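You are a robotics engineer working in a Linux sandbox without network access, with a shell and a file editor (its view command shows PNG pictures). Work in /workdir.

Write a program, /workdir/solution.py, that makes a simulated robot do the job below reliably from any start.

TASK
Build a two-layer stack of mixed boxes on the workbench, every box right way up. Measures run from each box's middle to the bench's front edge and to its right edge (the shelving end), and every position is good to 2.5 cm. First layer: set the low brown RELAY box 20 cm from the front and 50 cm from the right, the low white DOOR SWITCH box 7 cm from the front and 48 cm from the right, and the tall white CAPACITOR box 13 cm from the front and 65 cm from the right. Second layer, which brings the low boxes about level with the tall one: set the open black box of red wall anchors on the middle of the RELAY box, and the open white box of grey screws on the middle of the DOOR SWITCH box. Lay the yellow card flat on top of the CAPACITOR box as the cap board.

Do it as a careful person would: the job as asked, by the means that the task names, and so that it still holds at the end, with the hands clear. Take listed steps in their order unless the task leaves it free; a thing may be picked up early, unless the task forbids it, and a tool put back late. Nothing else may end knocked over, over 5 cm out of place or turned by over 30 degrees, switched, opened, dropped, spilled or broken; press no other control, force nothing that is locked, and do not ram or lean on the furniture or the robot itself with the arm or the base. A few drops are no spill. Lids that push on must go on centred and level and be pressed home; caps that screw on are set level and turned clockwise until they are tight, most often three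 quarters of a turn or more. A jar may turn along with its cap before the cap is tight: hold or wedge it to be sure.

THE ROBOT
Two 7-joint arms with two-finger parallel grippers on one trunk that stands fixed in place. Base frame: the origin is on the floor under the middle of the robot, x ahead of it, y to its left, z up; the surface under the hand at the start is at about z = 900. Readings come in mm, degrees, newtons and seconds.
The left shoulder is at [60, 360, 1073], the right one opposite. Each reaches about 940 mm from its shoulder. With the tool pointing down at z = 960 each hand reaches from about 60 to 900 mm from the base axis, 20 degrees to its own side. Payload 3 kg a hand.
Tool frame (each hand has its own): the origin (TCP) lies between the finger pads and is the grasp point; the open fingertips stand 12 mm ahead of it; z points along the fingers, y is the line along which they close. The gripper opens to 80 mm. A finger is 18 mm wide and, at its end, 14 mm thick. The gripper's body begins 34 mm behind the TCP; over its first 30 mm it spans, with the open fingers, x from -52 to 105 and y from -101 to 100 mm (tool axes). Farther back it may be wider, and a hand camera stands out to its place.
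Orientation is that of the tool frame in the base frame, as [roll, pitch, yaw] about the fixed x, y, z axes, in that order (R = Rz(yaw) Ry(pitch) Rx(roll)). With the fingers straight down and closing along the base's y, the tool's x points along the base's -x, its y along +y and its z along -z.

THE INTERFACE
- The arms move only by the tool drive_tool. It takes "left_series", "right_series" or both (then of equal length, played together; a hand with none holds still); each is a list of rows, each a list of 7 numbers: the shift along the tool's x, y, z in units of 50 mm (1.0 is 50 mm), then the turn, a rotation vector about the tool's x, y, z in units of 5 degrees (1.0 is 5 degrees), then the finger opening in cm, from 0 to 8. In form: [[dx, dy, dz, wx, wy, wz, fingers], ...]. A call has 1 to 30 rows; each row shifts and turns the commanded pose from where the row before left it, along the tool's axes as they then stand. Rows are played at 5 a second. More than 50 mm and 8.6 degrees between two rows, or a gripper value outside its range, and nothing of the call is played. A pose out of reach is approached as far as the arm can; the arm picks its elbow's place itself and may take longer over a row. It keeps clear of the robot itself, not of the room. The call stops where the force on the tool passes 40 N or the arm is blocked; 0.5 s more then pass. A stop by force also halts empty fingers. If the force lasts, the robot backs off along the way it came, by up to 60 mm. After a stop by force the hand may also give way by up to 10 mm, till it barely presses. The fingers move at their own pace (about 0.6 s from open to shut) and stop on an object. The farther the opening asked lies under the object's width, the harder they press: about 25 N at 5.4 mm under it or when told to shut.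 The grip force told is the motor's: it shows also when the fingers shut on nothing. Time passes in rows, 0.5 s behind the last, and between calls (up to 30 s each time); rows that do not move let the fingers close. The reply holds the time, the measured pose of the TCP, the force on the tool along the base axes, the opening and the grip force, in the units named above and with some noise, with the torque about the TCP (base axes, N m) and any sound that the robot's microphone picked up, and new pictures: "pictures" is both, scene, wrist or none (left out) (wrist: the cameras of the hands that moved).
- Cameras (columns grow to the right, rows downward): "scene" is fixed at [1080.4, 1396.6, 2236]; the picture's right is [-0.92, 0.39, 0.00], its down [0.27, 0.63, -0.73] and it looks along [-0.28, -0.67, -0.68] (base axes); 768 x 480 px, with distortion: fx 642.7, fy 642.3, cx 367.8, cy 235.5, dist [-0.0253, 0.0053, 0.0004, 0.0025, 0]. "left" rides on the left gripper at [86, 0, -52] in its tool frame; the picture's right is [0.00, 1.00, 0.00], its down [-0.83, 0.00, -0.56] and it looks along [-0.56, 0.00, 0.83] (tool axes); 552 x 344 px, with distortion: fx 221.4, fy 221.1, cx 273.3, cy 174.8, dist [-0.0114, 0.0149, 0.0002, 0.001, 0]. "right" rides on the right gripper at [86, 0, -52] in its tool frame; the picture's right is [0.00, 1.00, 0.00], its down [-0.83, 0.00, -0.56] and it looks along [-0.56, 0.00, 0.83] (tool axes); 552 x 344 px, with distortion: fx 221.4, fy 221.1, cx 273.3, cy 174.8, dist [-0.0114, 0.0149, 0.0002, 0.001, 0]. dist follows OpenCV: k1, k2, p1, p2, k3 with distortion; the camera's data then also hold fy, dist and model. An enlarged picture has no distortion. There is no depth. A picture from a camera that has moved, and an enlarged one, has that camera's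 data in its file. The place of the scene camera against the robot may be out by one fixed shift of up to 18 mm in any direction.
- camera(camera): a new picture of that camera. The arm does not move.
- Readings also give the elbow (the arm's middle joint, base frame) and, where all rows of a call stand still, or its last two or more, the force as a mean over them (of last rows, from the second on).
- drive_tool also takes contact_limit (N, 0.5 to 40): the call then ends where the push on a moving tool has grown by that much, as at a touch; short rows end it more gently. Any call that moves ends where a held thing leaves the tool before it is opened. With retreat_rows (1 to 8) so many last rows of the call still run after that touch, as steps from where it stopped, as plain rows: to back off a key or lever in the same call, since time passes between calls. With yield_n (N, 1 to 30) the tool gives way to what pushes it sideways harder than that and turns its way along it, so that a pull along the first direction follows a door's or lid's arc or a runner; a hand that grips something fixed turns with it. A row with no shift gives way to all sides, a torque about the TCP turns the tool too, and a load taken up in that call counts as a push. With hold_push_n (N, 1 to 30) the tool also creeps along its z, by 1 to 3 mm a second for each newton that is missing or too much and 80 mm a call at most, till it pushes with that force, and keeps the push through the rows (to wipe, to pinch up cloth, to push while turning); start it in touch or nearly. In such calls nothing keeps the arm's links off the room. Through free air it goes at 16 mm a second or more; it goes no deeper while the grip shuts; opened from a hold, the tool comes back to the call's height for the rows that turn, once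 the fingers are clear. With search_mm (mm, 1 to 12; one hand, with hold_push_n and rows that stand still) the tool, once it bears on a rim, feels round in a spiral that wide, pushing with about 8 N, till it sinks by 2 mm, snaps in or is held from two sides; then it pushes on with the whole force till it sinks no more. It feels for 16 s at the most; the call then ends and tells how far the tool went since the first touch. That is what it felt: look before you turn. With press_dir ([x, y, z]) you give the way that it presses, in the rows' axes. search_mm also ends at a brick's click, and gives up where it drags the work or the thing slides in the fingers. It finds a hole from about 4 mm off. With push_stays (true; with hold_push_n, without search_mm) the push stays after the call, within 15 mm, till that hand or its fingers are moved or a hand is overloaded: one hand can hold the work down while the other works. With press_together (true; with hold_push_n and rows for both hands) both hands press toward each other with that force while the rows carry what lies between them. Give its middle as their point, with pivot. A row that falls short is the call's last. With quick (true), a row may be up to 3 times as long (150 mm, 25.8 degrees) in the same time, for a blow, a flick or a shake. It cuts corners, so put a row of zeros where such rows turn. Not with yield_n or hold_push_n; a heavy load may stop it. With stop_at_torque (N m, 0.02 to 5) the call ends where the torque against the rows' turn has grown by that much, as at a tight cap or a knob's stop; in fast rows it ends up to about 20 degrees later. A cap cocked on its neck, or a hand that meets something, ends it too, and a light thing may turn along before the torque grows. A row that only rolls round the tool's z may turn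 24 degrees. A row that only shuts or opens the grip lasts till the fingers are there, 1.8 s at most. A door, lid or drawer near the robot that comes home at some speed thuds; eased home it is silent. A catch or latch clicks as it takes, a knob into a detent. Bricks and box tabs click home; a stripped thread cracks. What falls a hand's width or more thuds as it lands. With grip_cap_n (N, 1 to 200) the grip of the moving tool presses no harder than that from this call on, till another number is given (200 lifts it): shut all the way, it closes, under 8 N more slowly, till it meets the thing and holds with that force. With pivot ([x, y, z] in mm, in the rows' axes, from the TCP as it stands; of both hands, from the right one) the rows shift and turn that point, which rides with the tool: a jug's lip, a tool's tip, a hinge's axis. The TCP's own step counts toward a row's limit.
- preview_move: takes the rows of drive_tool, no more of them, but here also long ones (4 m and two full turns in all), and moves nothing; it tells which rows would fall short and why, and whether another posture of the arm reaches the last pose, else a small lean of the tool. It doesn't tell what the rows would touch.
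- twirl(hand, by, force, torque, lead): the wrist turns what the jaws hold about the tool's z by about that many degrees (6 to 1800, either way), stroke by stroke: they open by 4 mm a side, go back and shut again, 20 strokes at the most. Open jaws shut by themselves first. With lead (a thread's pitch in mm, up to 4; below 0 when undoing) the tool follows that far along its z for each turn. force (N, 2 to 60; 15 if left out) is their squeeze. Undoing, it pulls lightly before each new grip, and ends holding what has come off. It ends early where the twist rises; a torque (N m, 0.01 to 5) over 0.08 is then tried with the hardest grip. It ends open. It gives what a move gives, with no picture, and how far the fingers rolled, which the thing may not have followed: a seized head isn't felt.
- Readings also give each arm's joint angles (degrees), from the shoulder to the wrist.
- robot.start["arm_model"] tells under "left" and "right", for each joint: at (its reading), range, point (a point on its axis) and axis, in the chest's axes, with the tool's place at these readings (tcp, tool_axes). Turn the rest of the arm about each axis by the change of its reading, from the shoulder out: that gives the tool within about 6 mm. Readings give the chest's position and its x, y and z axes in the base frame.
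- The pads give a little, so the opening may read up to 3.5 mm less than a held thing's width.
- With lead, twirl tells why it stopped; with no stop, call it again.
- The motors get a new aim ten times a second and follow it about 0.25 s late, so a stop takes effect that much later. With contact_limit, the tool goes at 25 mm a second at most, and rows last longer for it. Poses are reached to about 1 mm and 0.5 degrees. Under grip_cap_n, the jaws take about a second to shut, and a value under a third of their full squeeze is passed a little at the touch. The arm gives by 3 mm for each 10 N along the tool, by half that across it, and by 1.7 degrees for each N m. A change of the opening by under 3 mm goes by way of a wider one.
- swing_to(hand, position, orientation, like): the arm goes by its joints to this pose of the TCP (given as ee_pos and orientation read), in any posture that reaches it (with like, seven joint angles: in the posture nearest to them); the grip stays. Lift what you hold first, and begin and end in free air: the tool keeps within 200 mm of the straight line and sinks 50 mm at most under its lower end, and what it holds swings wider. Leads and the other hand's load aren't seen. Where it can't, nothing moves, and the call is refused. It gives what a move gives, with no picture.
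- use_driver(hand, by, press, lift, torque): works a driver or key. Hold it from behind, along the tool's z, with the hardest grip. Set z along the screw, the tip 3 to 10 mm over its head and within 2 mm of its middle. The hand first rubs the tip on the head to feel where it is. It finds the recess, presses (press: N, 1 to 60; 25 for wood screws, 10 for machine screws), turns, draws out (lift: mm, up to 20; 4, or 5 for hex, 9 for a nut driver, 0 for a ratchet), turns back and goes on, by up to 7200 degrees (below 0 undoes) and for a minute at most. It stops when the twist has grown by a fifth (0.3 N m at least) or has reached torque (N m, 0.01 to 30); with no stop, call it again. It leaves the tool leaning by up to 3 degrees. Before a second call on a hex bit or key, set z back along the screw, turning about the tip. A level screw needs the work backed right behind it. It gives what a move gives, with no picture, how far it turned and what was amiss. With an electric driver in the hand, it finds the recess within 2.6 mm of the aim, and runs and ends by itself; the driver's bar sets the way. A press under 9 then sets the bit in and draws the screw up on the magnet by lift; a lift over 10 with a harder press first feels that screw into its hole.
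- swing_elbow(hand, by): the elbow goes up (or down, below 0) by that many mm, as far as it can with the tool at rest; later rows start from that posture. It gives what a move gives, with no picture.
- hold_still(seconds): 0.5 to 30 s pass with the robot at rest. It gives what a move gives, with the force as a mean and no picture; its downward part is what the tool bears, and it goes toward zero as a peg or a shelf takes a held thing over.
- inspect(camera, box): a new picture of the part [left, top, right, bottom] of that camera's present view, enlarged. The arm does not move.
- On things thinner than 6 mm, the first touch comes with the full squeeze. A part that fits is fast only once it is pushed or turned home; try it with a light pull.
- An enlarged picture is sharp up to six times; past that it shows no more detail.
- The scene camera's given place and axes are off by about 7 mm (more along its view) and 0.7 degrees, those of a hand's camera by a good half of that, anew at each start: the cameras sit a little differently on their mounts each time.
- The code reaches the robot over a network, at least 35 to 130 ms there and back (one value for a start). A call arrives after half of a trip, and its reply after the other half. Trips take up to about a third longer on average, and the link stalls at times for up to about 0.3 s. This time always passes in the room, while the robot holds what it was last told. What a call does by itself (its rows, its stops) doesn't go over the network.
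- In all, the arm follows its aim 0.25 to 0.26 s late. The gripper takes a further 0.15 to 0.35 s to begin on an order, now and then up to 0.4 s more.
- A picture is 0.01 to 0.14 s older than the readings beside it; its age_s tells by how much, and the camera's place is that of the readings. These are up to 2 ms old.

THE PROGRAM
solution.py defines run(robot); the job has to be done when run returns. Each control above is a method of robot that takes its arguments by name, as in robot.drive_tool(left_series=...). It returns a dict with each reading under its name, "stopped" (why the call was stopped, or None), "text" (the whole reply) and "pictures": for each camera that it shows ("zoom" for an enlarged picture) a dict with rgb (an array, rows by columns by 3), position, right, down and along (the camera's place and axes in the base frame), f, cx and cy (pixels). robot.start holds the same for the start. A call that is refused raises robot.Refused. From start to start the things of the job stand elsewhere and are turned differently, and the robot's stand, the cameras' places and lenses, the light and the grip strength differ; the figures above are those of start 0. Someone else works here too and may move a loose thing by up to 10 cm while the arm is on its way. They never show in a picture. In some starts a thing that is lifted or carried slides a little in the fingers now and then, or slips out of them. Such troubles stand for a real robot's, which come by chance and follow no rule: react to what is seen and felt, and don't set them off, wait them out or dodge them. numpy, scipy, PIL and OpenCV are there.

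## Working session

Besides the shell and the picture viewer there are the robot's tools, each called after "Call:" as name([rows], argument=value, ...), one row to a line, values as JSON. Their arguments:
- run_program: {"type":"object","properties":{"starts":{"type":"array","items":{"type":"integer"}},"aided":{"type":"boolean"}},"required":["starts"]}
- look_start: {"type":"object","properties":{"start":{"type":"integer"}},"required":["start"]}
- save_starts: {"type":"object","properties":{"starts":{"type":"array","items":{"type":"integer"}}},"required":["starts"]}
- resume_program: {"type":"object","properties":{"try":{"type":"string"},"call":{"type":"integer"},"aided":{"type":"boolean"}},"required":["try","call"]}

Start 0 reads:
clock: 0.0
left_ee_pos: [473.2, 241.8, 1224.4]
left_orientation: [180.0, 0.0, -180.0]
left_force: [-0.9, -0.1, -0.4]
left_ft_torque: [0.03, 0.0, 0.01]
left_width: 80.1
left_grasp_force: 0.0
left_joint angles: [6.6, -23.6, 7.5, 120.2, 3.0, 83.2, 13.2]
left_elbow: [8.5, 354.1, 1396.9]
right_ee_pos: [592.8, -203.4, 1210.2]
right_orientation: [-180.0, 0.0, -180.0]
right_force: [0.2, 0.6, 0.2]
right_ft_torque: [0.04, 0.02, 0.0]
right_width: 79.8
right_grasp_force: 0.1
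right_joint angles: [11.4, -1.2, 4.9, 99.5, 0.1, 81.8, 16.3]
right_elbow: [129.5, -338.5, 1390.3]
chest position: [-0.0, -0.0, 1073.0]
chest axes: [[1.0, -0.0002, 0.0], [0.0002, 1.0, 0.0], [0.0, 0.0, 1.0]]
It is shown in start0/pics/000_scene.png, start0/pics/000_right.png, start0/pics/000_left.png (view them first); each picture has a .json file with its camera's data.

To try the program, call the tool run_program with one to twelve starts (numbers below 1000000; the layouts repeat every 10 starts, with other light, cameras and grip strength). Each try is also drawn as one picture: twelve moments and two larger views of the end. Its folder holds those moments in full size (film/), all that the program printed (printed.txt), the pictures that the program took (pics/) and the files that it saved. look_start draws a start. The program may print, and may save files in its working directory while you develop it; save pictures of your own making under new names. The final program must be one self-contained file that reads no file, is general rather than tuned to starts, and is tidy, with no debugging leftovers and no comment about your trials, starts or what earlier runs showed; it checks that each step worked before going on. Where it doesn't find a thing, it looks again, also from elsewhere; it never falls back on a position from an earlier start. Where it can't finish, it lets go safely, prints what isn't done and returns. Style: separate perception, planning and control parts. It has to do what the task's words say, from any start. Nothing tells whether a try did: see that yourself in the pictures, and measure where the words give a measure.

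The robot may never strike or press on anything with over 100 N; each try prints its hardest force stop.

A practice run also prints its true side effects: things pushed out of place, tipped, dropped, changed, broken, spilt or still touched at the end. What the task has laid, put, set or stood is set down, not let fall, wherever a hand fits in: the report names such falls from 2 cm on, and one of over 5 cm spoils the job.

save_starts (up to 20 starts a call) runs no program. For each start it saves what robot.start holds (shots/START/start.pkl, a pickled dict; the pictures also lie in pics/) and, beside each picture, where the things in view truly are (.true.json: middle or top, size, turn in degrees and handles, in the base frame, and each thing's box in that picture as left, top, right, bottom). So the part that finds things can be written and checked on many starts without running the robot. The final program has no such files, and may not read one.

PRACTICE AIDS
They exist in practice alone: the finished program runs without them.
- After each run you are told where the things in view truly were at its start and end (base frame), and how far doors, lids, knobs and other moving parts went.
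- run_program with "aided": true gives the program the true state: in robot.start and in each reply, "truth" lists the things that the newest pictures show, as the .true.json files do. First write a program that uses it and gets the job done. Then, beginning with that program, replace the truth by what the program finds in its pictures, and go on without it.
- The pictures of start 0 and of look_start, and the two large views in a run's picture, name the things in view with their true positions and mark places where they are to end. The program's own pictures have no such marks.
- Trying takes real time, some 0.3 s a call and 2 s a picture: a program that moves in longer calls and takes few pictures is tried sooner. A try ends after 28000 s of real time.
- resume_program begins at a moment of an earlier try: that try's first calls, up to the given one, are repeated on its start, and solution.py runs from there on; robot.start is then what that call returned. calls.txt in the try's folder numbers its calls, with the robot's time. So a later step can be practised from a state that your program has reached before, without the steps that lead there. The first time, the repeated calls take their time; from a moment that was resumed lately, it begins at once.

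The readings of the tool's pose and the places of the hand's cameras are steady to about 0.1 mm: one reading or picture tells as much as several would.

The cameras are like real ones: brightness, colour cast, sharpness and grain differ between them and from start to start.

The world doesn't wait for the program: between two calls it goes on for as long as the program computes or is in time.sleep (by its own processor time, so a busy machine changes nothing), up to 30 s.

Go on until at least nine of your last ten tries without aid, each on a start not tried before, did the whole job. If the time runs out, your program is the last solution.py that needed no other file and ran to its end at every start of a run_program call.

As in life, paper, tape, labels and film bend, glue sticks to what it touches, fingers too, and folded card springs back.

```bash
cd /workdir; ls -laR . | head -50; cat start0/pics/*.json; nproc; free -g; python3 -c "import cv2, scipy, numpy, sys; print(cv2.__version__, scipy.__version__, numpy.__version__, sys.version)"; pip list 2>/dev/null
```

```text
.:
total 16
drwxr-xr-x  4 agent agent 4096 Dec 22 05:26 .
drwxr-xr-x 22 root  root  4096 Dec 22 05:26 ..
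drwxr-xr-x  2 agent agent 4096 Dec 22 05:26 pics
drwxr-xr-x  3 agent agent 4096 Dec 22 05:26 start0

./pics:
total 8
drwxr-xr-x 2 agent agent 4096 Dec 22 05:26 .
drwxr-xr-x 4 agent agent 4096 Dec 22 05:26 ..

./start0:
total 12
drwxr-xr-x 3 agent agent 4096 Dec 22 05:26 .
drwxr-xr-x 4 agent agent 4096 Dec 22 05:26 ..
drwxr-xr-x 2 agent agent 4096 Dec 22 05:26 pics

./start0/pics:
total 976
drwxr-xr-x 2 agent agent   4096 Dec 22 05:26 .
drwxr-xr-x 3 agent agent   4096 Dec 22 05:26 ..
-rw-r--r-- 1 agent agent    271 Jan  1  1970 000_left.json
-rw-r--r-- 1 agent agent 243381 Jan  1  1970 000_left.png
-rw-r--r-- 1 agent agent    271 Jan  1  1970 000_right.json
-rw-r--r-- 1 agent agent 260194 Jan  1  1970 000_right.png
-rw-r--r-- 1 agent agent    275 Jan  1  1970 000_scene.json
-rw-r--r-- 1 agent agent 467286 Jan  1  1970 000_scene.png
{"position": [386.5, 241.1, 1275.8], "right": [-0.0012, 1.0, -0.0008], "down": [0.8274, 0.0014, 0.5617], "along": [0.5617, 0.0001, -0.8274], "f": 221.4, "cx": 273.3, "cy": 174.8, "fy": 221.1, "dist": [-0.0114, 0.0149, 0.0002, 0.001, 0], "model": "radial", "age_s": 0.084}{"position": [506.7, -204.2, 1262.6], "right": [-0.0009, 1.0, -0.0004], "down": [0.8274, 0.001, 0.5615], "along": [0.5615, 0.0002, -0.8274], "f": 221.4, "cx": 273.3, "cy": 174.8, "fy": 221.1, "dist": [-0.0114, 0.0149, 0.0002, 0.001, 0], "model": "radial", "age_s": 0.083}{"position": [1080.4, 1396.6, 2236.0], "right": [-0.9207, 0.3902, 0.0], "down": [0.2669, 0.6297, -0.7295], "along": [-0.2847, -0.6717, -0.684], "f": 642.7, "cx": 367.8, "cy": 235.5, "fy": 642.3, "dist": [-0.0253, 0.0053, 0.0004, 0.0025, 0], "model": "radial", "age_s": 0.086}2
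               total        used        free      shared  buff/cache   available
Mem:               3           0           3           0           0           3
Swap:              0           0           0
4.12.0 1.16.1 2.3.5 3.13.15 (main, Aug  5 2026, 12:25:43) [GCC 15.3.0]
```

View /workdir/start0/pics/000_scene.png

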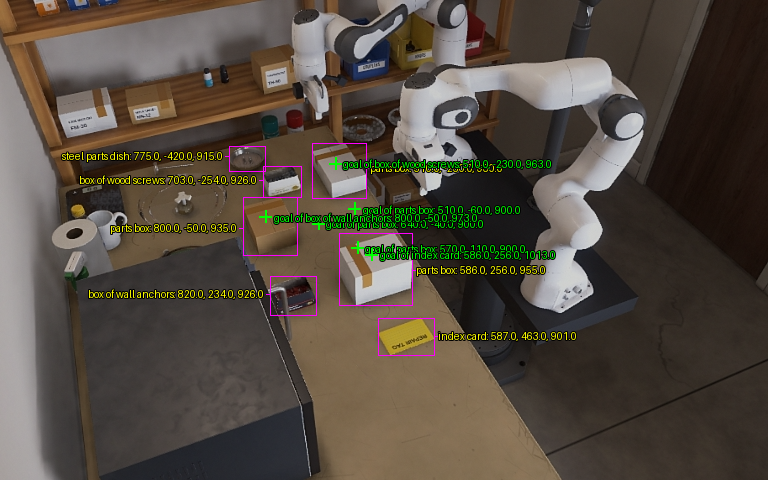

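View /workdir/start0/pics/000_right.png

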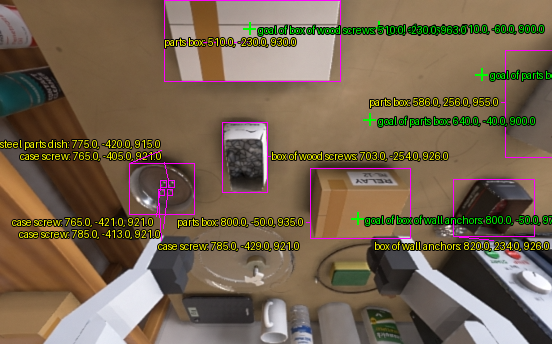

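View /workdir/start0/pics/000_left.png

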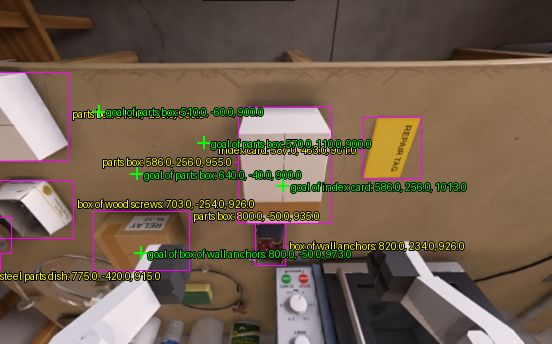

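Call:
save_starts(starts=[0,1,2,3,4,5,6,7,8,9,10,11,12,13,14,15,16,17,18,19])

```text
shots/0: start.pkl, pics/000_scene.true.json, pics/000_right.true.json, pics/000_left.true.json
shots/1: start.pkl, pics/000_scene.true.json, pics/000_right.true.json, pics/000_left.true.json
shots/2: start.pkl, pics/000_scene.true.json, pics/000_right.true.json, pics/000_left.true.json
shots/3: start.pkl, pics/000_scene.true.json, pics/000_right.true.json, pics/000_left.true.json
shots/4: start.pkl, pics/000_scene.true.json, pics/000_right.true.json, pics/000_left.true.json
shots/5: start.pkl, pics/000_scene.true.json, pics/000_right.true.json, pics/000_left.true.json
shots/6: start.pkl, pics/000_scene.true.json, pics/000_right.true.json, pics/000_left.true.json
shots/7: start.pkl, pics/000_scene.true.json, pics/000_right.true.json, pics/000_left.true.json
shots/8: start.pkl, pics/000_scene.true.json, pics/000_right.true.json, pics/000_left.true.json
shots/9: start.pkl, pics/000_scene.true.json, pics/000_right.true.json, pics/000_left.true.json
shots/10: start.pkl, pics/000_scene.true.json, pics/000_right.true.json, pics/000_left.true.json
shots/11: start.pkl, pics/000_scene.true.json, pics/000_right.true.json, pics/000_left.true.json
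shots/12: start.pkl, pics/000_scene.true.json, pics/000_right.true.json, pics/000_left.true.json
shots/13: start.pkl, pics/000_scene.true.json, pics/000_right.true.json, pics/000_left.true.json
shots/14: start.pkl, pics/000_scene.true.json, pics/000_right.true.json, pics/000_left.true.json
shots/15: start.pkl, pics/000_scene.true.json, pics/000_right.true.json, pics/000_left.true.json
shots/16: start.pkl, pics/000_scene.true.json, pics/000_right.true.json, pics/000_left.true.json
shots/17: start.pkl, pics/000_scene.true.json, pics/000_right.true.json, pics/000_left.true.json
shots/18: start.pkl, pics/000_scene.true.json, pics/000_right.true.json, pics/000_left.true.json
shots/19: start.pkl, pics/000_scene.true.json, pics/000_right.true.json, pics/000_left.true.json
```

```bash
cd /workdir; ls shots/0 shots/0/pics; cat shots/0/pics/000_scene.true.json; echo; python3 -c "
import pickle, pprint
s=pickle.load(open('shots/0/start.pkl','rb'))
for k,v in s.items():
    if k=='pictures':
        for c,p in v.items():
            print(c,{a:(b if a!='rgb' else b.shape) for a,b in p.items()})
    else: print(k, v)
"
```

```text
shots/0:
pics
start.pkl

shots/0/pics:
000_left.json
000_left.png
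000_left.true.json
000_right.json
000_right.png
000_right.true.json
000_scene.json
000_scene.png
000_scene.true.json
{"time_s": 0.0, "things": [{"name": "parts box", "centre": [800.0, -50.0, 935.0], "size": [150.0, 120.0, 70.0], "yaw": -90.0, "tilt": 0, "foot_top_z": [900.0, 970.0], "box": [243, 197, 297, 255]}, {"name": "workbench front", "top": [570.0, 150.0, 900.0], "size": [1120.0, 240.0], "yaw": -90.0}, {"name": "parts box", "centre": [510.0, -230.0, 930.0], "size": [190.0, 120.0, 60.0], "yaw": -90.0, "tilt": 0, "foot_top_z": [900.0, 960.0], "box": [312, 143, 366, 198]}, {"name": "parts box", "centre": [586.0, 256.0, 955.0], "size": [165.0, 120.0, 110.0], "yaw": 0.0, "tilt": 0, "foot_top_z": [900.0, 1010.0], "box": [339, 233, 412, 305]}, {"name": "box of wall anchors", "centre": [820.0, 234.0, 926.0], "size": [112.0, 72.0, 52.0], "yaw": 0.0, "tilt": 0, "foot_top_z": [900.0, 952.0], "box": [270, 276, 316, 315]}, {"name": "box of wood screws", "centre": [703.0, -254.0, 926.0], "size": [112.0, 72.0, 52.0], "yaw": 0.0, "tilt": 0, "foot_top_z": [900.0, 952.0], "box": [263, 166, 301, 197]}, {"name": "index card", "centre": [587.0, 463.0, 901.0], "size": [127.0, 76.0, 2.0], "yaw": 1.0, "tilt": 0, "foot_top_z": [900.0, 902.0], "box": [378, 318, 434, 355]}, {"name": "case screw", "centre": [765.0, -405.0, 921.0], "size": [9.0, 9.0, 14.0], "yaw": -90.0, "tilt": 0, "foot_top_z": [914.0, 928.0]}, {"name": "case screw", "centre": [765.0, -421.0, 921.0], "size": [9.0, 9.0, 14.0], "yaw": -90.0, "tilt": 0, "foot_top_z": [914.0, 928.0]}, {"name": "case screw", "centre": [785.0, -413.0, 921.0], "size": [9.0, 9.0, 14.0], "yaw": -90.0, "tilt": 0, "foot_top_z": [914.0, 928.0]}, {"name": "steel parts dish", "centre": [775.0, -420.0, 915.0], "size": [120.0, 117.0, 30.0], "yaw": -90.0, "tilt":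 0, "foot_top_z": [900.0, 930.0], "box": [229, 146, 265, 171]}, {"name": "case screw", "centre": [785.0, -429.0, 921.0], "size": [9.0, 9.0, 14.0], "yaw": -90.0, "tilt": 0, "foot_top_z": [914.0, 928.0]}]}
stopped None
text clock: 0.0
left_ee_pos: [473.2, 241.8, 1224.4]
left_orientation: [180.0, 0.0, -180.0]
left_force: [-0.9, -0.1, -0.4]
left_ft_torque: [0.03, 0.0, 0.01]
left_width: 80.1
left_grasp_force: 0.0
left_joint angles: [6.6, -23.6, 7.5, 120.2, 3.0, 83.2, 13.2]
left_elbow: [8.5, 354.1, 1396.9]
right_ee_pos: [592.8, -203.4, 1210.2]
right_orientation: [-180.0, 0.0, -180.0]
right_force: [0.2, 0.6, 0.2]
right_ft_torque: [0.04, 0.02, 0.0]
right_width: 79.8
right_grasp_force: 0.1
right_joint angles: [11.4, -1.2, 4.9, 99.5, 0.1, 81.8, 16.3]
right_elbow: [129.5, -338.5, 1390.3]
chest position: [-0.0, -0.0, 1073.0]
chest axes: [[1.0, -0.0002, 0.0], [0.0002, 1.0, 0.0], [0.0, 0.0, 1.0]]
clock 0.0
left_ee_pos [473.2, 241.8, 1224.4]
left_orientation [180.0, 0.0, -180.0]
left_force [-0.9, -0.1, -0.4]
left_ft_torque [0.03, 0.0, 0.01]
left_width 80.1
left_grasp_force 0.0
left_joint angles [6.6, -23.6, 7.5, 120.2, 3.0, 83.2, 13.2]
left_elbow [8.5, 354.1, 1396.9]
right_ee_pos [592.8, -203.4, 1210.2]
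right_orientation [-180.0, 0.0, -180.0]
right_force [0.2, 0.6, 0.2]
right_ft_torque [0.04, 0.02, 0.0]
right_width 79.8
right_grasp_force 0.1
right_joint angles [11.4, -1.2, 4.9, 99.5, 0.1, 81.8, 16.3]
right_elbow [129.5, -338.5, 1390.3]
chest position [-0.0, -0.0, 1073.0]
chest axes [[1.0, -0.0002, 0.0], [0.0002, 1.0, 0.0], [0.0, 0.0, 1.0]]
scene {'position': array([1080.4, 1396.6, 2236. ]), 'right': array([-0.9207,  0.3902,  0.    ]), 'down': array([ 0.2669,  0.6297, -0.7295]), 'along': array([-0.2847, -0.6717, -0.684 ]), 'f': 642.7, 'cx': 367.8, 'cy': 235.5, 'fy': 642.3, 'dist': array([-0.0253,  0.0053,  0.0004,  0.0025,  0.    ]), 'model': 'radial', 'age_s': 0.086, 'rgb': (480, 768, 3)}
right {'position': array([ 506.7, -204.2, 1262.6]), 'right': array([-9.e-04,  1.e+00, -4.e-04]), 'down': array([0.8274, 0.001 , 0.5615]), 'along': array([ 5.615e-01,  2.000e-04, -8.274e-01]), 'f': 221.4, 'cx': 273.3, 'cy': 174.8, 'fy': 221.1, 'dist': array([-0.0114,  0.0149,  0.0002,  0.001 ,  0.    ]), 'model': 'radial', 'age_s': 0.083, 'rgb': (344, 552, 3)}
left {'position': array([ 386.5,  241.1, 1275.8]), 'right': array([-1.2e-03,  1.0e+00, -8.0e-04]), 'down': array([0.8274, 0.0014, 0.5617]), 'along': array([ 5.617e-01,  1.000e-04, -8.274e-01]), 'f': 221.4, 'cx': 273.3, 'cy': 174.8, 'fy': 221.1, 'dist': array([-0.0114,  0.0149,  0.0002,  0.001 ,  0.    ]), 'model': 'radial', 'age_s': 0.084, 'rgb': (344, 552, 3)}
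arm_model {'left': {'at': [6.65, -23.56, 7.5, 120.23, 3.01, 83.16, 13.16], 'range': [[-164.0, 164.0], [-99.0, 99.0], [-164.0, 164.0], [6.0, 174.0], [-164.0, 164.0], [-33.0, 179.0], [-209.0, 119.0]], 'point': [[60.0, 360.0, 0.0], [60.0, 360.0, 0.0], [-65.4, 374.6, 289.7], [7.8, 355.2, 322.4], [387.6, 261.9, 358.4], [387.6, 261.9, 358.4], [473.3, 241.9, 251.4]], 'axis': [[0.0, 0.0, -1.0], [0.1158, 0.9933, 0.0], [0.3969, -0.0463, -0.9167], [0.2336, 0.9709, 0.0521], [-0.9668, 0.2262, 0.1191], [0.2278, 0.9737, -0.0001], [0.0, 0.0001, 1.0]], 'slides': [False, False, False, False, False, False, False], 'tcp': [473.3, 241.9, 151.4], 'tool_axes': [[-1.0, 0.0001, 0.0001], [0.0001, 1.0, -0.0001], [0.0, -0.0001, -1.0]]}, 'right': {'at': [11.4, -1.25, 4.92, 99.48, 0.11, 81.76, 16.31], 'range': [[-164.0, 164.0], [-99.0, 99.0], [-164.0, 164.0], [6.0, 174.0], [-164.0, 164.0], [-33.0, 179.0], [-209.0, 119.0]], 'point': [[60.0, -360.0, 0.0], [60.0, -360.0, 0.0], [53.3, -361.4, 315.9], [132.4, -338.2, 317.7], [508.5, -228.1, 344.3], [508.5, -228.1, 344.3], [592.9, -203.4, 237.3]], 'axis': [[0.0, 0.0, 1.0], [-0.1976, 0.9803, 0.0], [-0.0213, -0.0043, 0.9998], [-0.2809, 0.9597, -0.0019], [0.9499, 0.2777, -0.1433], [-0.2806, 0.9598, 0.0], [0.0, 0.0, -1.0]], 'slides': [False, False, False, False, False, False, False], 'tcp': [593.0, -203.4, 137.3], 'tool_axes': [[-1.0, 0.0002, 0.0], [0.0002, 1.0, 0.0], [0.0, 0.0, -1.0]]}}
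```

```bash
cd /workdir; python3 -c "
import json,pickle
for i in range(20):
    s=pickle.load(open(f'shots/{i}/start.pkl','rb'))
    print('---',i, s['left_ee_pos'], s['right_ee_pos'], s['pictures']['scene']['position'], s.get('chest position'))
    t=json.load(open(f'shots/{i}/pics/000_scene.true.json'))
    if isinstance(t,dict): t=list(t.values())[0]
    if i<12:
      for o in t:
        print('  ',o)
" | cut -c1-220
```

```text
--- 0 [473.2, 241.8, 1224.4] [592.8, -203.4, 1210.2] [1080.4 1396.6 2236. ] [-0.0, -0.0, 1073.0]Traceback (most recent call last):
  File "<string>", line 9, in <module>
    for o in t:
             ^
TypeError: 'float' object is not iterable
```

```bash
cd /workdir; python3 -c "
import json,pickle
for i in range(20):
    s=pickle.load(open(f'shots/{i}/start.pkl','rb'))
    print('---',i, s['left_ee_pos'], s['left_orientation'], s['right_ee_pos'], s['pictures']['scene']['position'])
    seen=set()
    for c in ['scene','left','right']:
      t=json.load(open(f'shots/{i}/pics/000_{c}.true.json'))['things']
      for o in t:
        k=(o['name'],tuple(o.get('centre',o.get('top'))))
        if k in seen or o['name']=='case screw': continue
        seen.add(k)
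        if i<12 or o['name'].startswith('work'): print('  ',o['name'],k[1],o['size'],o['yaw'], c[0])
" | cut -c1-220
```

```text
--- 0 [473.2, 241.8, 1224.4] [180.0, 0.0, -180.0] [592.8, -203.4, 1210.2] [1080.4 1396.6 2236. ]
   parts box (800.0, -50.0, 935.0) [150.0, 120.0, 70.0] -90.0 s
   workbench front (570.0, 150.0, 900.0) [1120.0, 240.0] -90.0 s
   parts box (510.0, -230.0, 930.0) [190.0, 120.0, 60.0] -90.0 s
   parts box (586.0, 256.0, 955.0) [165.0, 120.0, 110.0] 0.0 s
   box of wall anchors (820.0, 234.0, 926.0) [112.0, 72.0, 52.0] 0.0 s
   box of wood screws (703.0, -254.0, 926.0) [112.0, 72.0, 52.0] 0.0 s
   index card (587.0, 463.0, 901.0) [127.0, 76.0, 2.0] 1.0 s
   steel parts dish (775.0, -420.0, 915.0) [120.0, 117.0, 30.0] -90.0 s
--- 1 [508.2, 138.9, 1221.3] [-180.0, 0.0, -180.0] [573.1, -271.6, 1146.4] [ 982.8 -581.5 1716. ]
   parts box (754.0, -89.0, 935.0) [150.0, 120.0, 70.0] -90.0 s
   workbench front (570.0, 100.0, 900.0) [1120.0, 240.0] -90.0 s
   parts box (510.0, -280.0, 930.0) [190.0, 120.0, 60.0] -90.0 s
   parts box (569.0, 181.0, 955.0) [165.0, 120.0, 110.0] 0.0 s
   box of wall anchors (744.0, 203.0, 926.0) [112.0, 72.0, 52.0] 0.0 s
   box of wood screws (747.0, -357.0, 926.0) [112.0, 72.0, 52.0] 0.0 s
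   index card (544.0, 415.0, 901.0) [127.0, 76.0, 2.0] -170.0 s
   steel parts dish (775.0, -470.0, 915.0) [120.0, 117.0, 30.0] -90.0 sTraceback (most recent call last):
  File "<string>", line 13, in <module>
    if i<12 or o['name'].startswith('work'): print('  ',o['name'],k[1],o['size'],o['yaw'], c[0])
                                                                       ~^^^^^^^^
KeyError: 'size'
```

```bash
cd /workdir; python3 -c "
from PIL import Image
for k in range(2):
  im=Image.new('RGB',(768*2,480*3))
  for j in range(6):
    i=k*6+j
    im.paste(Image.open(f'shots/{i}/pics/000_scene.png'),(768*(j%2),480*(j//2)))
  im.save(f'/tmp/m{k}.png')
"
```

```text
(no output)
```

View /tmp/m0.png

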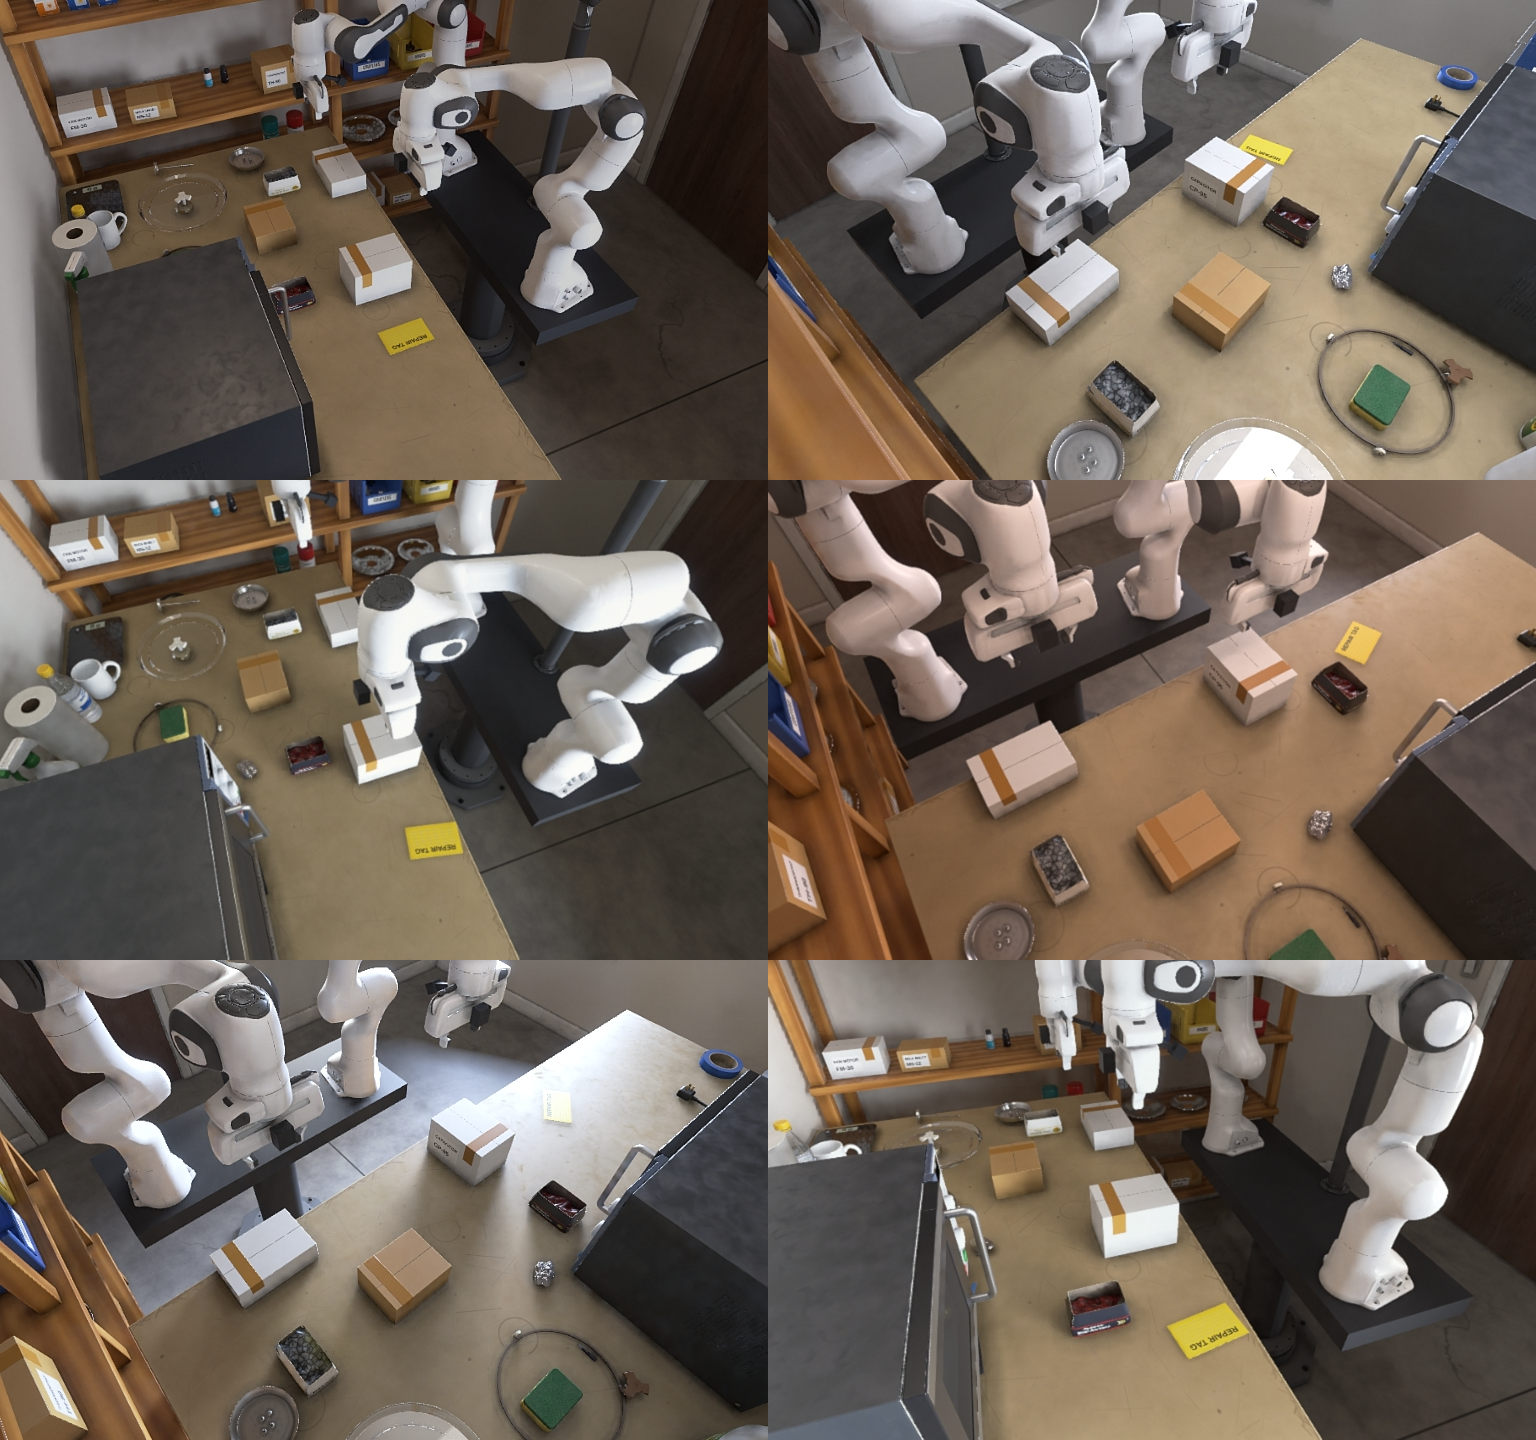

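View /tmp/m1.png

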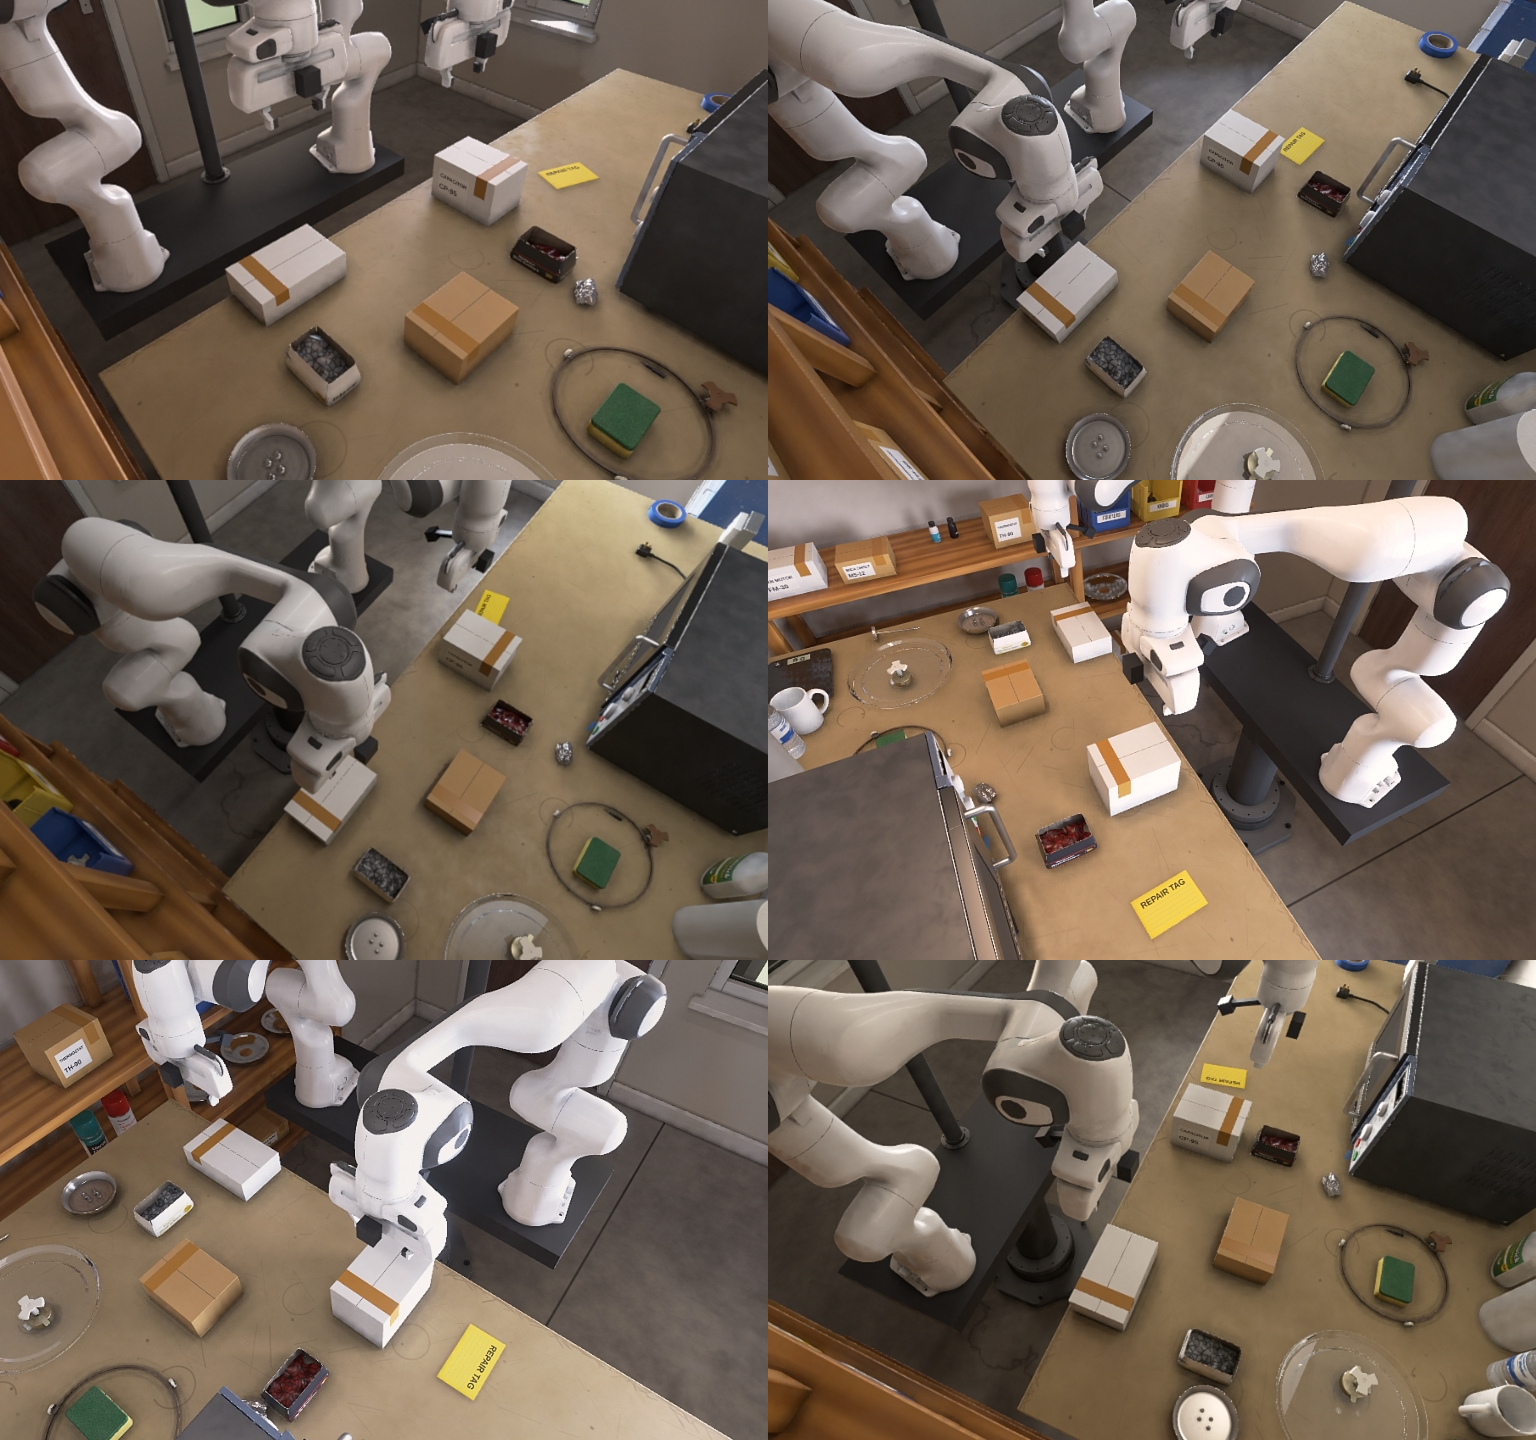

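```bash
cd /workdir; python3 -c "
import json,pickle
for i in range(20):
    s=pickle.load(open(f'shots/{i}/start.pkl','rb'))
    print('---',i, s['left_ee_pos'], s['right_ee_pos'], s['pictures']['scene']['position'])
    seen=set()
    for c in ['scene','left','right']:
      t=json.load(open(f'shots/{i}/pics/000_{c}.true.json'))['things']
      for o in t:
        k=(o['name'],tuple(o.get('centre',o.get('top',[0]))))
        if k in seen or o['name']=='case screw': continue
        seen.add(k)
        if i<11 or o['name'].startswith('work'): print('  ',o['name'],k[1],o.get('size'),o.get('yaw'), c[0], '' if 'size' in o else o)
" | cut -c1-220 | sed 's/\.0//g'
```

```text
--- 0 [473.2, 241.8, 1224.4] [592.8, -203.4, 1210.2] [1080.4 1396.6 2236. ]
   parts box (800, -50, 935) [150, 120, 70] -90 s 
   workbench front (570, 150, 900) [1120, 240] -90 s 
   parts box (510, -230, 930) [190, 120, 60] -90 s 
   parts box (586, 256, 955) [165, 120, 110] 0 s 
   box of wall anchors (820, 234, 926) [112, 72, 52] 0 s 
   box of wood screws (703, -254, 926) [112, 72, 52] 0 s 
   index card (587, 463, 901) [127, 76, 2] 1 s 
   steel parts dish (775, -420, 915) [120, 117, 30] -90 s 
--- 1 [508.2, 138.9, 1221.3] [573.1, -271.6, 1146.4] [ 982.8 -581.5 1716. ]
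   parts box (754, -89, 935) [150, 120, 70] -90 s 
   workbench front (570, 100, 900) [1120, 240] -90 s 
   parts box (510, -280, 930) [190, 120, 60] -90 s 
   parts box (569, 181, 955) [165, 120, 110] 0 s 
   box of wall anchors (744, 203, 926) [112, 72, 52] 0 s 
   box of wood screws (747, -357, 926) [112, 72, 52] 0 s 
   index card (544, 415, 901) [127, 76, 2] -170 s 
   steel parts dish (775, -470, 915) [120, 117, 30] -90 s 
   power dial (924, 246, 1098) None None s {'name': 'power dial', 'centre': [924, 246, 1098], 'handles': [[922, 246, 1098]], 'moves': 'turns', 'axis': [1, 0, 0], 'pivot': [931, 246, 1098], '
--- 2 [579.1, 268.5, 1232] [604.8, -294.4, 1250.7] [ 755.6  678.4 1906.4]
   parts box (800, -100, 935) [150, 120, 70] -90 s 
   workbench front (570, 100, 900) [1120, 240] -90 s 
   parts box (510, -280, 930) [190, 120, 60] -90 s 
   parts box (554, 221, 955) [165, 120, 110] 0 s 
   box of wall anchors (740, 168, 926) [112, 72, 52] 0 s 
   box of wood screws (699, -317, 926) [112, 72, 52] 0 s 
   index card (511, 476, 901) [127, 76, 2] -12 s 
   power dial (924, 246, 1098) None None s {'name': 'power dial', 'centre': [924, 246, 1098], 'handles': [[922, 246, 1098]], 'moves': 'turns', 'axis': [1, 0, 0], 'pivot': [931, 246, 1098], '
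   time dial (924, 246, 1018) None None s {'name': 'time dial', 'centre': [924, 246, 1018], 'handles': [[922, 246, 1018]], 'moves': 'turns', 'axis': [1, 0, 0], 'pivot': [931, 246, 1018], 'no
   steel parts dish (775, -470, 915) [120, 117, 30] -90 s 
   stop button (929, 268, 954) None None s {'name': 'stop button', 'centre': [929, 268, 954], 'handles': [[927, 268, 954]], 'moves': 'slides', 'axis': [1, 0, 0], 'now': -0, 'shut_open': [0, 2.
   start button (929, 224, 954) None None s {'name': 'start button', 'centre': [929, 224, 954], 'handles': [[927, 224, 954]], 'moves': 'slides', 'axis': [1, 0, 0], 'now': -0, 'shut_open': [0, 
--- 3 [572, 259.7, 1169.6] [496.9, -157.3, 1248.9] [1043.7 -315.4 1856.4]
   parts box (800, -50, 935) [150, 120, 70] -90 s 
   workbench front (570, 150, 900) [1120, 240] -90 s 
   parts box (496, -250, 930) [190, 120, 60] -90 s 
   parts box (555, 280, 955) [165, 120, 110] 0 s 
   box of wall anchors (675, 462, 926) [112, 72, 52] 0 s 
   box of wood screws (720, -280, 926) [112, 72, 52] 0 s 
   index card (583, 623, 901) [127, 76, 2] 115 s 
   power dial (924, 296, 1098) None None s {'name': 'power dial', 'centre': [924, 296, 1098], 'handles': [[922, 296, 1098]], 'moves': 'turns', 'axis': [1, 0, 0], 'pivot': [931, 296, 1098], '
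   time dial (924, 296, 1018) None None s {'name': 'time dial', 'centre': [924, 296, 1018], 'handles': [[922, 296, 1018]], 'moves': 'turns', 'axis': [1, 0, 0], 'pivot': [931, 296, 1018], 'no
   start button (929, 274, 954) None None s {'name': 'start button', 'centre': [929, 274, 954], 'handles': [[927, 274, 954]], 'moves': 'slides', 'axis': [1, 0, 0], 'now': -0, 'shut_open': [0, 
   stop button (929, 318, 954) None None s {'name': 'stop button', 'centre': [929, 318, 954], 'handles': [[927, 318, 954]], 'moves': 'slides', 'axis': [1, 0, 0], 'now': -0, 'shut_open': [0, 2.
   crumpled foil wrapper (902, 200, 911) None None s {'name': 'crumpled foil wrapper', 'centre': [902, 200, 911], 'corners': [[925, 181, 913], [915, 222, 902], [880, 217, 913], [896, 172
   tape scrap (926, 318, 901) None None s {'name': 'tape scrap', 'centre': [926, 318, 901], 'corners': [[934, 334, 900], [925, 336, 900], [917, 302, 900], [926, 300, 900]], 'top_z': 90
--- 4 [513.9, 281.2, 1215.6] [536.3, -209.4, 1206.3] [1083.9 -448.8 1815.9]
   parts box (770, -94, 935) [150, 120, 70] -90 s 
   workbench front (620, 100, 900) [1120, 240] -90 s 
   parts box (548, -291, 930) [190, 120, 60] -90 s 
   parts box (606, 274, 955) [165, 120, 110] 0 s 
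   box of wall anchors (863, 308, 926) [112, 72, 52] 0 s 
   box of wood screws (781, -351, 926) [112, 72, 52] 0 s 
   index card (640, 615, 901) [127, 76, 2] 128 s 
--- 5 [571.9, 188.3, 1241.2] [634.5, -198.1, 1180.5] [ 803.4  964.6 1578.6]
   parts box (800, -100, 935) [150, 120, 70] -90 s 
   workbench front (570, 100, 900) [1120, 240] -90 s 
   parts box (510, -280, 930) [190, 120, 60] -90 s 
   parts box (570, 200, 955) [165, 120, 110] 0 s 
   box of wall anchors (703, 407, 926) [112, 72, 52] 0 s 
   box of wood screws (694, -359, 926) [112, 72, 52] 0 s 
   index card (520, 496, 901) [127, 76, 2] 8 s 
   power dial (924, 246, 1098) None None s {'name': 'power dial', 'centre': [924, 246, 1098], 'handles': [[922, 246, 1098]], 'moves': 'turns', 'axis': [1, 0, 0], 'pivot': [931, 246, 1098], '
   steel parts dish (775, -470, 915) [120, 117, 30] -90 s 
   time dial (924, 246, 1018) None None s {'name': 'time dial', 'centre': [924, 246, 1018], 'handles': [[922, 246, 1018]], 'moves': 'turns', 'axis': [1, 0, 0], 'pivot': [931, 246, 1018], 'no
--- 6 [535.2, 238.4, 1213] [471.7, -113.8, 1232.3] [1106.7 -538.3 1607.3]
   parts box (800, -50, 935) [150, 120, 70] -90 s 
   workbench front (570, 150, 900) [1120, 240] -90 s 
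   parts box (492, -184, 930) [190, 120, 60] -90 s 
   parts box (570, 292, 955) [165, 120, 110] 0 s 
   box of wall anchors (795, 219, 926) [112, 72, 52] 0 s 
   box of wood screws (695, -266, 926) [112, 72, 52] 0 s 
   index card (669, 539, 901) [127, 76, 2] 69 s 
   power dial (924, 296, 1098) None None s {'name': 'power dial', 'centre': [924, 296, 1098], 'handles': [[922, 296, 1098]], 'moves': 'turns', 'axis': [1, 0, 0], 'pivot': [931, 296, 1098], '
   time dial (924, 296, 1018) None None s {'name': 'time dial', 'centre': [924, 296, 1018], 'handles': [[922, 296, 1018]], 'moves': 'turns', 'axis': [1, 0, 0], 'pivot': [931, 296, 1018], 'no
--- 7 [449.3, 291.6, 1247.9] [512.3, -211.1, 1153.7] [ 896.5 -449.1 1845.2]
   parts box (755, -40, 935) [150, 120, 70] -90 s 
   workbench front (570, 150, 900) [1120, 240] -90 s 
   parts box (510, -230, 930) [190, 120, 60] -90 s 
   parts box (579, 339, 955) [165, 120, 110] 0 s 
   box of wall anchors (810, 385, 926) [112, 72, 52] 0 s 
   box of wood screws (698, -286, 926) [112, 72, 52] 0 s 
   index card (676, 515, 901) [127, 76, 2] 86 s 
   steel parts dish (775, -420, 915) [120, 117, 30] -90 s 
--- 8 [532.1, 215.2, 1167.4] [609.6, -311.7, 1247.1] [ 814.3 -510.2 1918.1]
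   parts box (803, -142, 935) [150, 120, 70] -90 s 
   workbench front (620, 50, 900) [1120, 240] -90 s 
   parts box (560, -330, 930) [190, 120, 60] -90 s 
   parts box (631, 206, 955) [165, 120, 110] 0 s 
   box of wall anchors (795, 83, 926) [112, 72, 52] 0 s 
   box of wood screws (755, -403, 926) [112, 72, 52] 0 s 
   index card (574, 399, 901) [127, 76, 2] 100 s 
   power dial (974, 196, 1098) None None s {'name': 'power dial', 'centre': [974, 196, 1098], 'handles': [[972, 196, 1098]], 'moves': 'turns', 'axis': [1, 0, 0], 'pivot': [981, 196, 1098], '
--- 9 [611.6, 244.7, 1228.1] [597.3, -331.1, 1162.3] [ 891.1  739.8 1786.3]
   parts box (808, -153, 935) [150, 120, 70] -90 s 
   workbench front (620, 50, 900) [1120, 240] -90 s 
   parts box (556, -322, 930) [190, 120, 60] -90 s 
   parts box (634, 209, 955) [165, 120, 110] 0 s 
   box of wall anchors (824, 291, 926) [112, 72, 52] 0 s 
   box of wood screws (758, -394, 926) [112, 72, 52] 0 s 
   index card (689, 486, 901) [127, 76, 2] -175 s 
   steel parts dish (825, -520, 915) [120, 117, 30] -90 s 
   power dial (974, 196, 1098) None None s {'name': 'power dial', 'centre': [974, 196, 1098], 'handles': [[972, 196, 1098]], 'moves': 'turns', 'axis': [1, 0, 0], 'pivot': [981, 196, 1098], '
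   time dial (974, 196, 1018) None None s {'name': 'time dial', 'centre': [974, 196, 1018], 'handles': [[972, 196, 1018]], 'moves': 'turns', 'axis': [1, 0, 0], 'pivot': [981, 196, 1018], 'no
--- 10 [596.2, 260.3, 1150] [544.8, -236.2, 1166.6] [1021.   545.2 1911.3]
   parts box (800, -50, 935) [150, 120, 70] -90 s 
   workbench front (570, 150, 900) [1120, 240] -90 s 
   parts box (510, -230, 930) [190, 120, 60] -90 s 
   parts box (586, 256, 955) [165, 120, 110] 0 s 
   box of wall anchors (820, 234, 926) [112, 72, 52] 0 s 
   box of wood screws (703, -254, 926) [112, 72, 52] 0 s 
   index card (587, 463, 901) [127, 76, 2] 1 s 
   power dial (924, 296, 1098) None None s {'name': 'power dial', 'centre': [924, 296, 1098], 'handles': [[922, 296, 1098]], 'moves': 'turns', 'axis': [1, 0, 0], 'pivot': [931, 296, 1098], '
   time dial (924, 296, 1018) None None s {'name': 'time dial', 'centre': [924, 296, 1018], 'handles': [[922, 296, 1018]], 'moves': 'turns', 'axis': [1, 0, 0], 'pivot': [931, 296, 1018], 'no
   start button (929, 274, 954) None None s {'name': 'start button', 'centre': [929, 274, 954], 'handles': [[927, 274, 954]], 'moves': 'slides', 'axis': [1, 0, 0], 'now': -0, 'shut_open': [0, 
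   steel parts dish (775, -420, 915) [120, 117, 30] -90 s 
   stop button (929, 318, 954) None None s {'name': 'stop button', 'centre': [929, 318, 954], 'handles': [[927, 318, 954]], 'moves': 'slides', 'axis': [1, 0, 0], 'now': -0, 'shut_open': [0, 2.
   crumpled foil wrapper (902, 200, 911) None None s {'name': 'crumpled foil wrapper', 'centre': [902, 200, 911], 'corners': [[925, 181, 913], [915, 222, 902], [880, 217, 913], [896, 172
--- 11 [644.2, 175, 1232.3] [485.2, -241.5, 1235.6] [ 694.4 -593.4 1830. ]
   workbench front (570, 100, 900) [1120, 240] -90 s 
--- 12 [642.6, 201.5, 1214.2] [633.7, -222.6, 1163.8] [1025.   531.7 1888.1]
   workbench front (570, 100, 900) [1120, 240] -90 s 
--- 13 [595.8, 329.4, 1196.3] [537.2, -120.7, 1251.2] [1059.9  739.1 1754.7]
   workbench front (570, 150, 900) [1120, 240] -90 s 
--- 14 [583, 203.5, 1158.7] [604, -253.9, 1220.5] [1012.7  782.5 1768.1]
   workbench front (620, 100, 900) [1120, 240] -90 s 
--- 15 [526, 183.5, 1167.9] [553, -265.1, 1227.3] [1137.4 -474.7 1706.6]
   workbench front (570, 100, 900) [1120, 240] -90 s 
--- 16 [528, 262.5, 1237.9] [527.3, -202.5, 1151.9] [ 792.7 1132.7 2017.2]
   workbench front (570, 150, 900) [1120, 240] -90 s 
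--- 17 [522.4, 297, 1193] [612.6, -239.5, 1156.3] [1132.3  940.3 2053.2]
   workbench front (570, 150, 900) [1120, 240] -90 s 
--- 18 [529.1, 212.2, 1172.3] [538.1, -274.5, 1199.3] [1053.  -471.2 1840.7]
   workbench front (620, 50, 900) [1120, 240] -90 s 
--- 19 [512.4, 183.9, 1168.1] [501.2, -228.7, 1229.8] [1172.8 -569.7 1666.5]
   workbench front (620, 50, 900) [1120, 240] -90 s 
```

```bash
cd /workdir; python3 -c "
from PIL import Image
im=Image.new('RGB',(552*3,344*4))
for j,i in enumerate([1,3,4,5,8,9]):
    im.paste(Image.open(f'shots/{i}/pics/000_right.png'),(552*(j%3),344*(j//3*2)))
    im.paste(Image.open(f'shots/{i}/pics/000_left.png'),(552*(j%3),344*(j//3*2+1)))
im.save(f'/tmp/m0.png')
"; cat shots/3/pics/000_scene.true.json | python3 -c "
import json,sys
for o in json.load(sys.stdin)['things']:
    if o['name'] in ('crumpled foil wrapper','tape scrap','power dial'): print(o)
"; cat shots/*/pics/*.true.json | grep -o '"name": "[^"]*"' | sort | uniq -c
```

```text
{'name': 'power dial', 'centre': [924.0, 296.0, 1098.0], 'handles': [[922.0, 296.0, 1098.0]], 'moves': 'turns', 'axis': [1.0, 0.0, 0.0], 'pivot': [931.0, 296.0, 1098.0], 'now': 120.0, 'shut_open': [0.0, 120.0], 'box': [627, 276, 639, 290]}
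{'name': 'crumpled foil wrapper', 'centre': [902.0, 200.0, 911.0], 'corners': [[925.0, 181.0, 913.0], [915.0, 222.0, 902.0], [880.0, 217.0, 913.0], [896.0, 172.0, 905.0]], 'top_z': 926.0, 'box': [539, 331, 564, 359]}
{'name': 'tape scrap', 'centre': [926.0, 318.0, 901.0], 'corners': [[934.0, 334.0, 900.0], [925.0, 336.0, 900.0], [917.0, 302.0, 900.0], [926.0, 300.0, 900.0]], 'top_z': 901.0, 'own_corners': [[925.0, 336.0, 900.0], [917.0, 302.0, 900.0], [926.0, 300.0, 900.0], [934.0, 334.0, 900.0]], 'lies_open': 1.0}
     60 "name": "box of wall anchors"
     60 "name": "box of wood screws"
    105 "name": "case screw"
     15 "name": "crumpled foil wrapper"
     60 "name": "index card"
      3 "name": "microwave door"
    180 "name": "parts box"
     45 "name": "power dial"
     21 "name": "start button"
     36 "name": "steel parts dish"
     18 "name": "stop button"
      9 "name": "tape scrap"
     36 "name": "time dial"
     60 "name": "workbench front"
```

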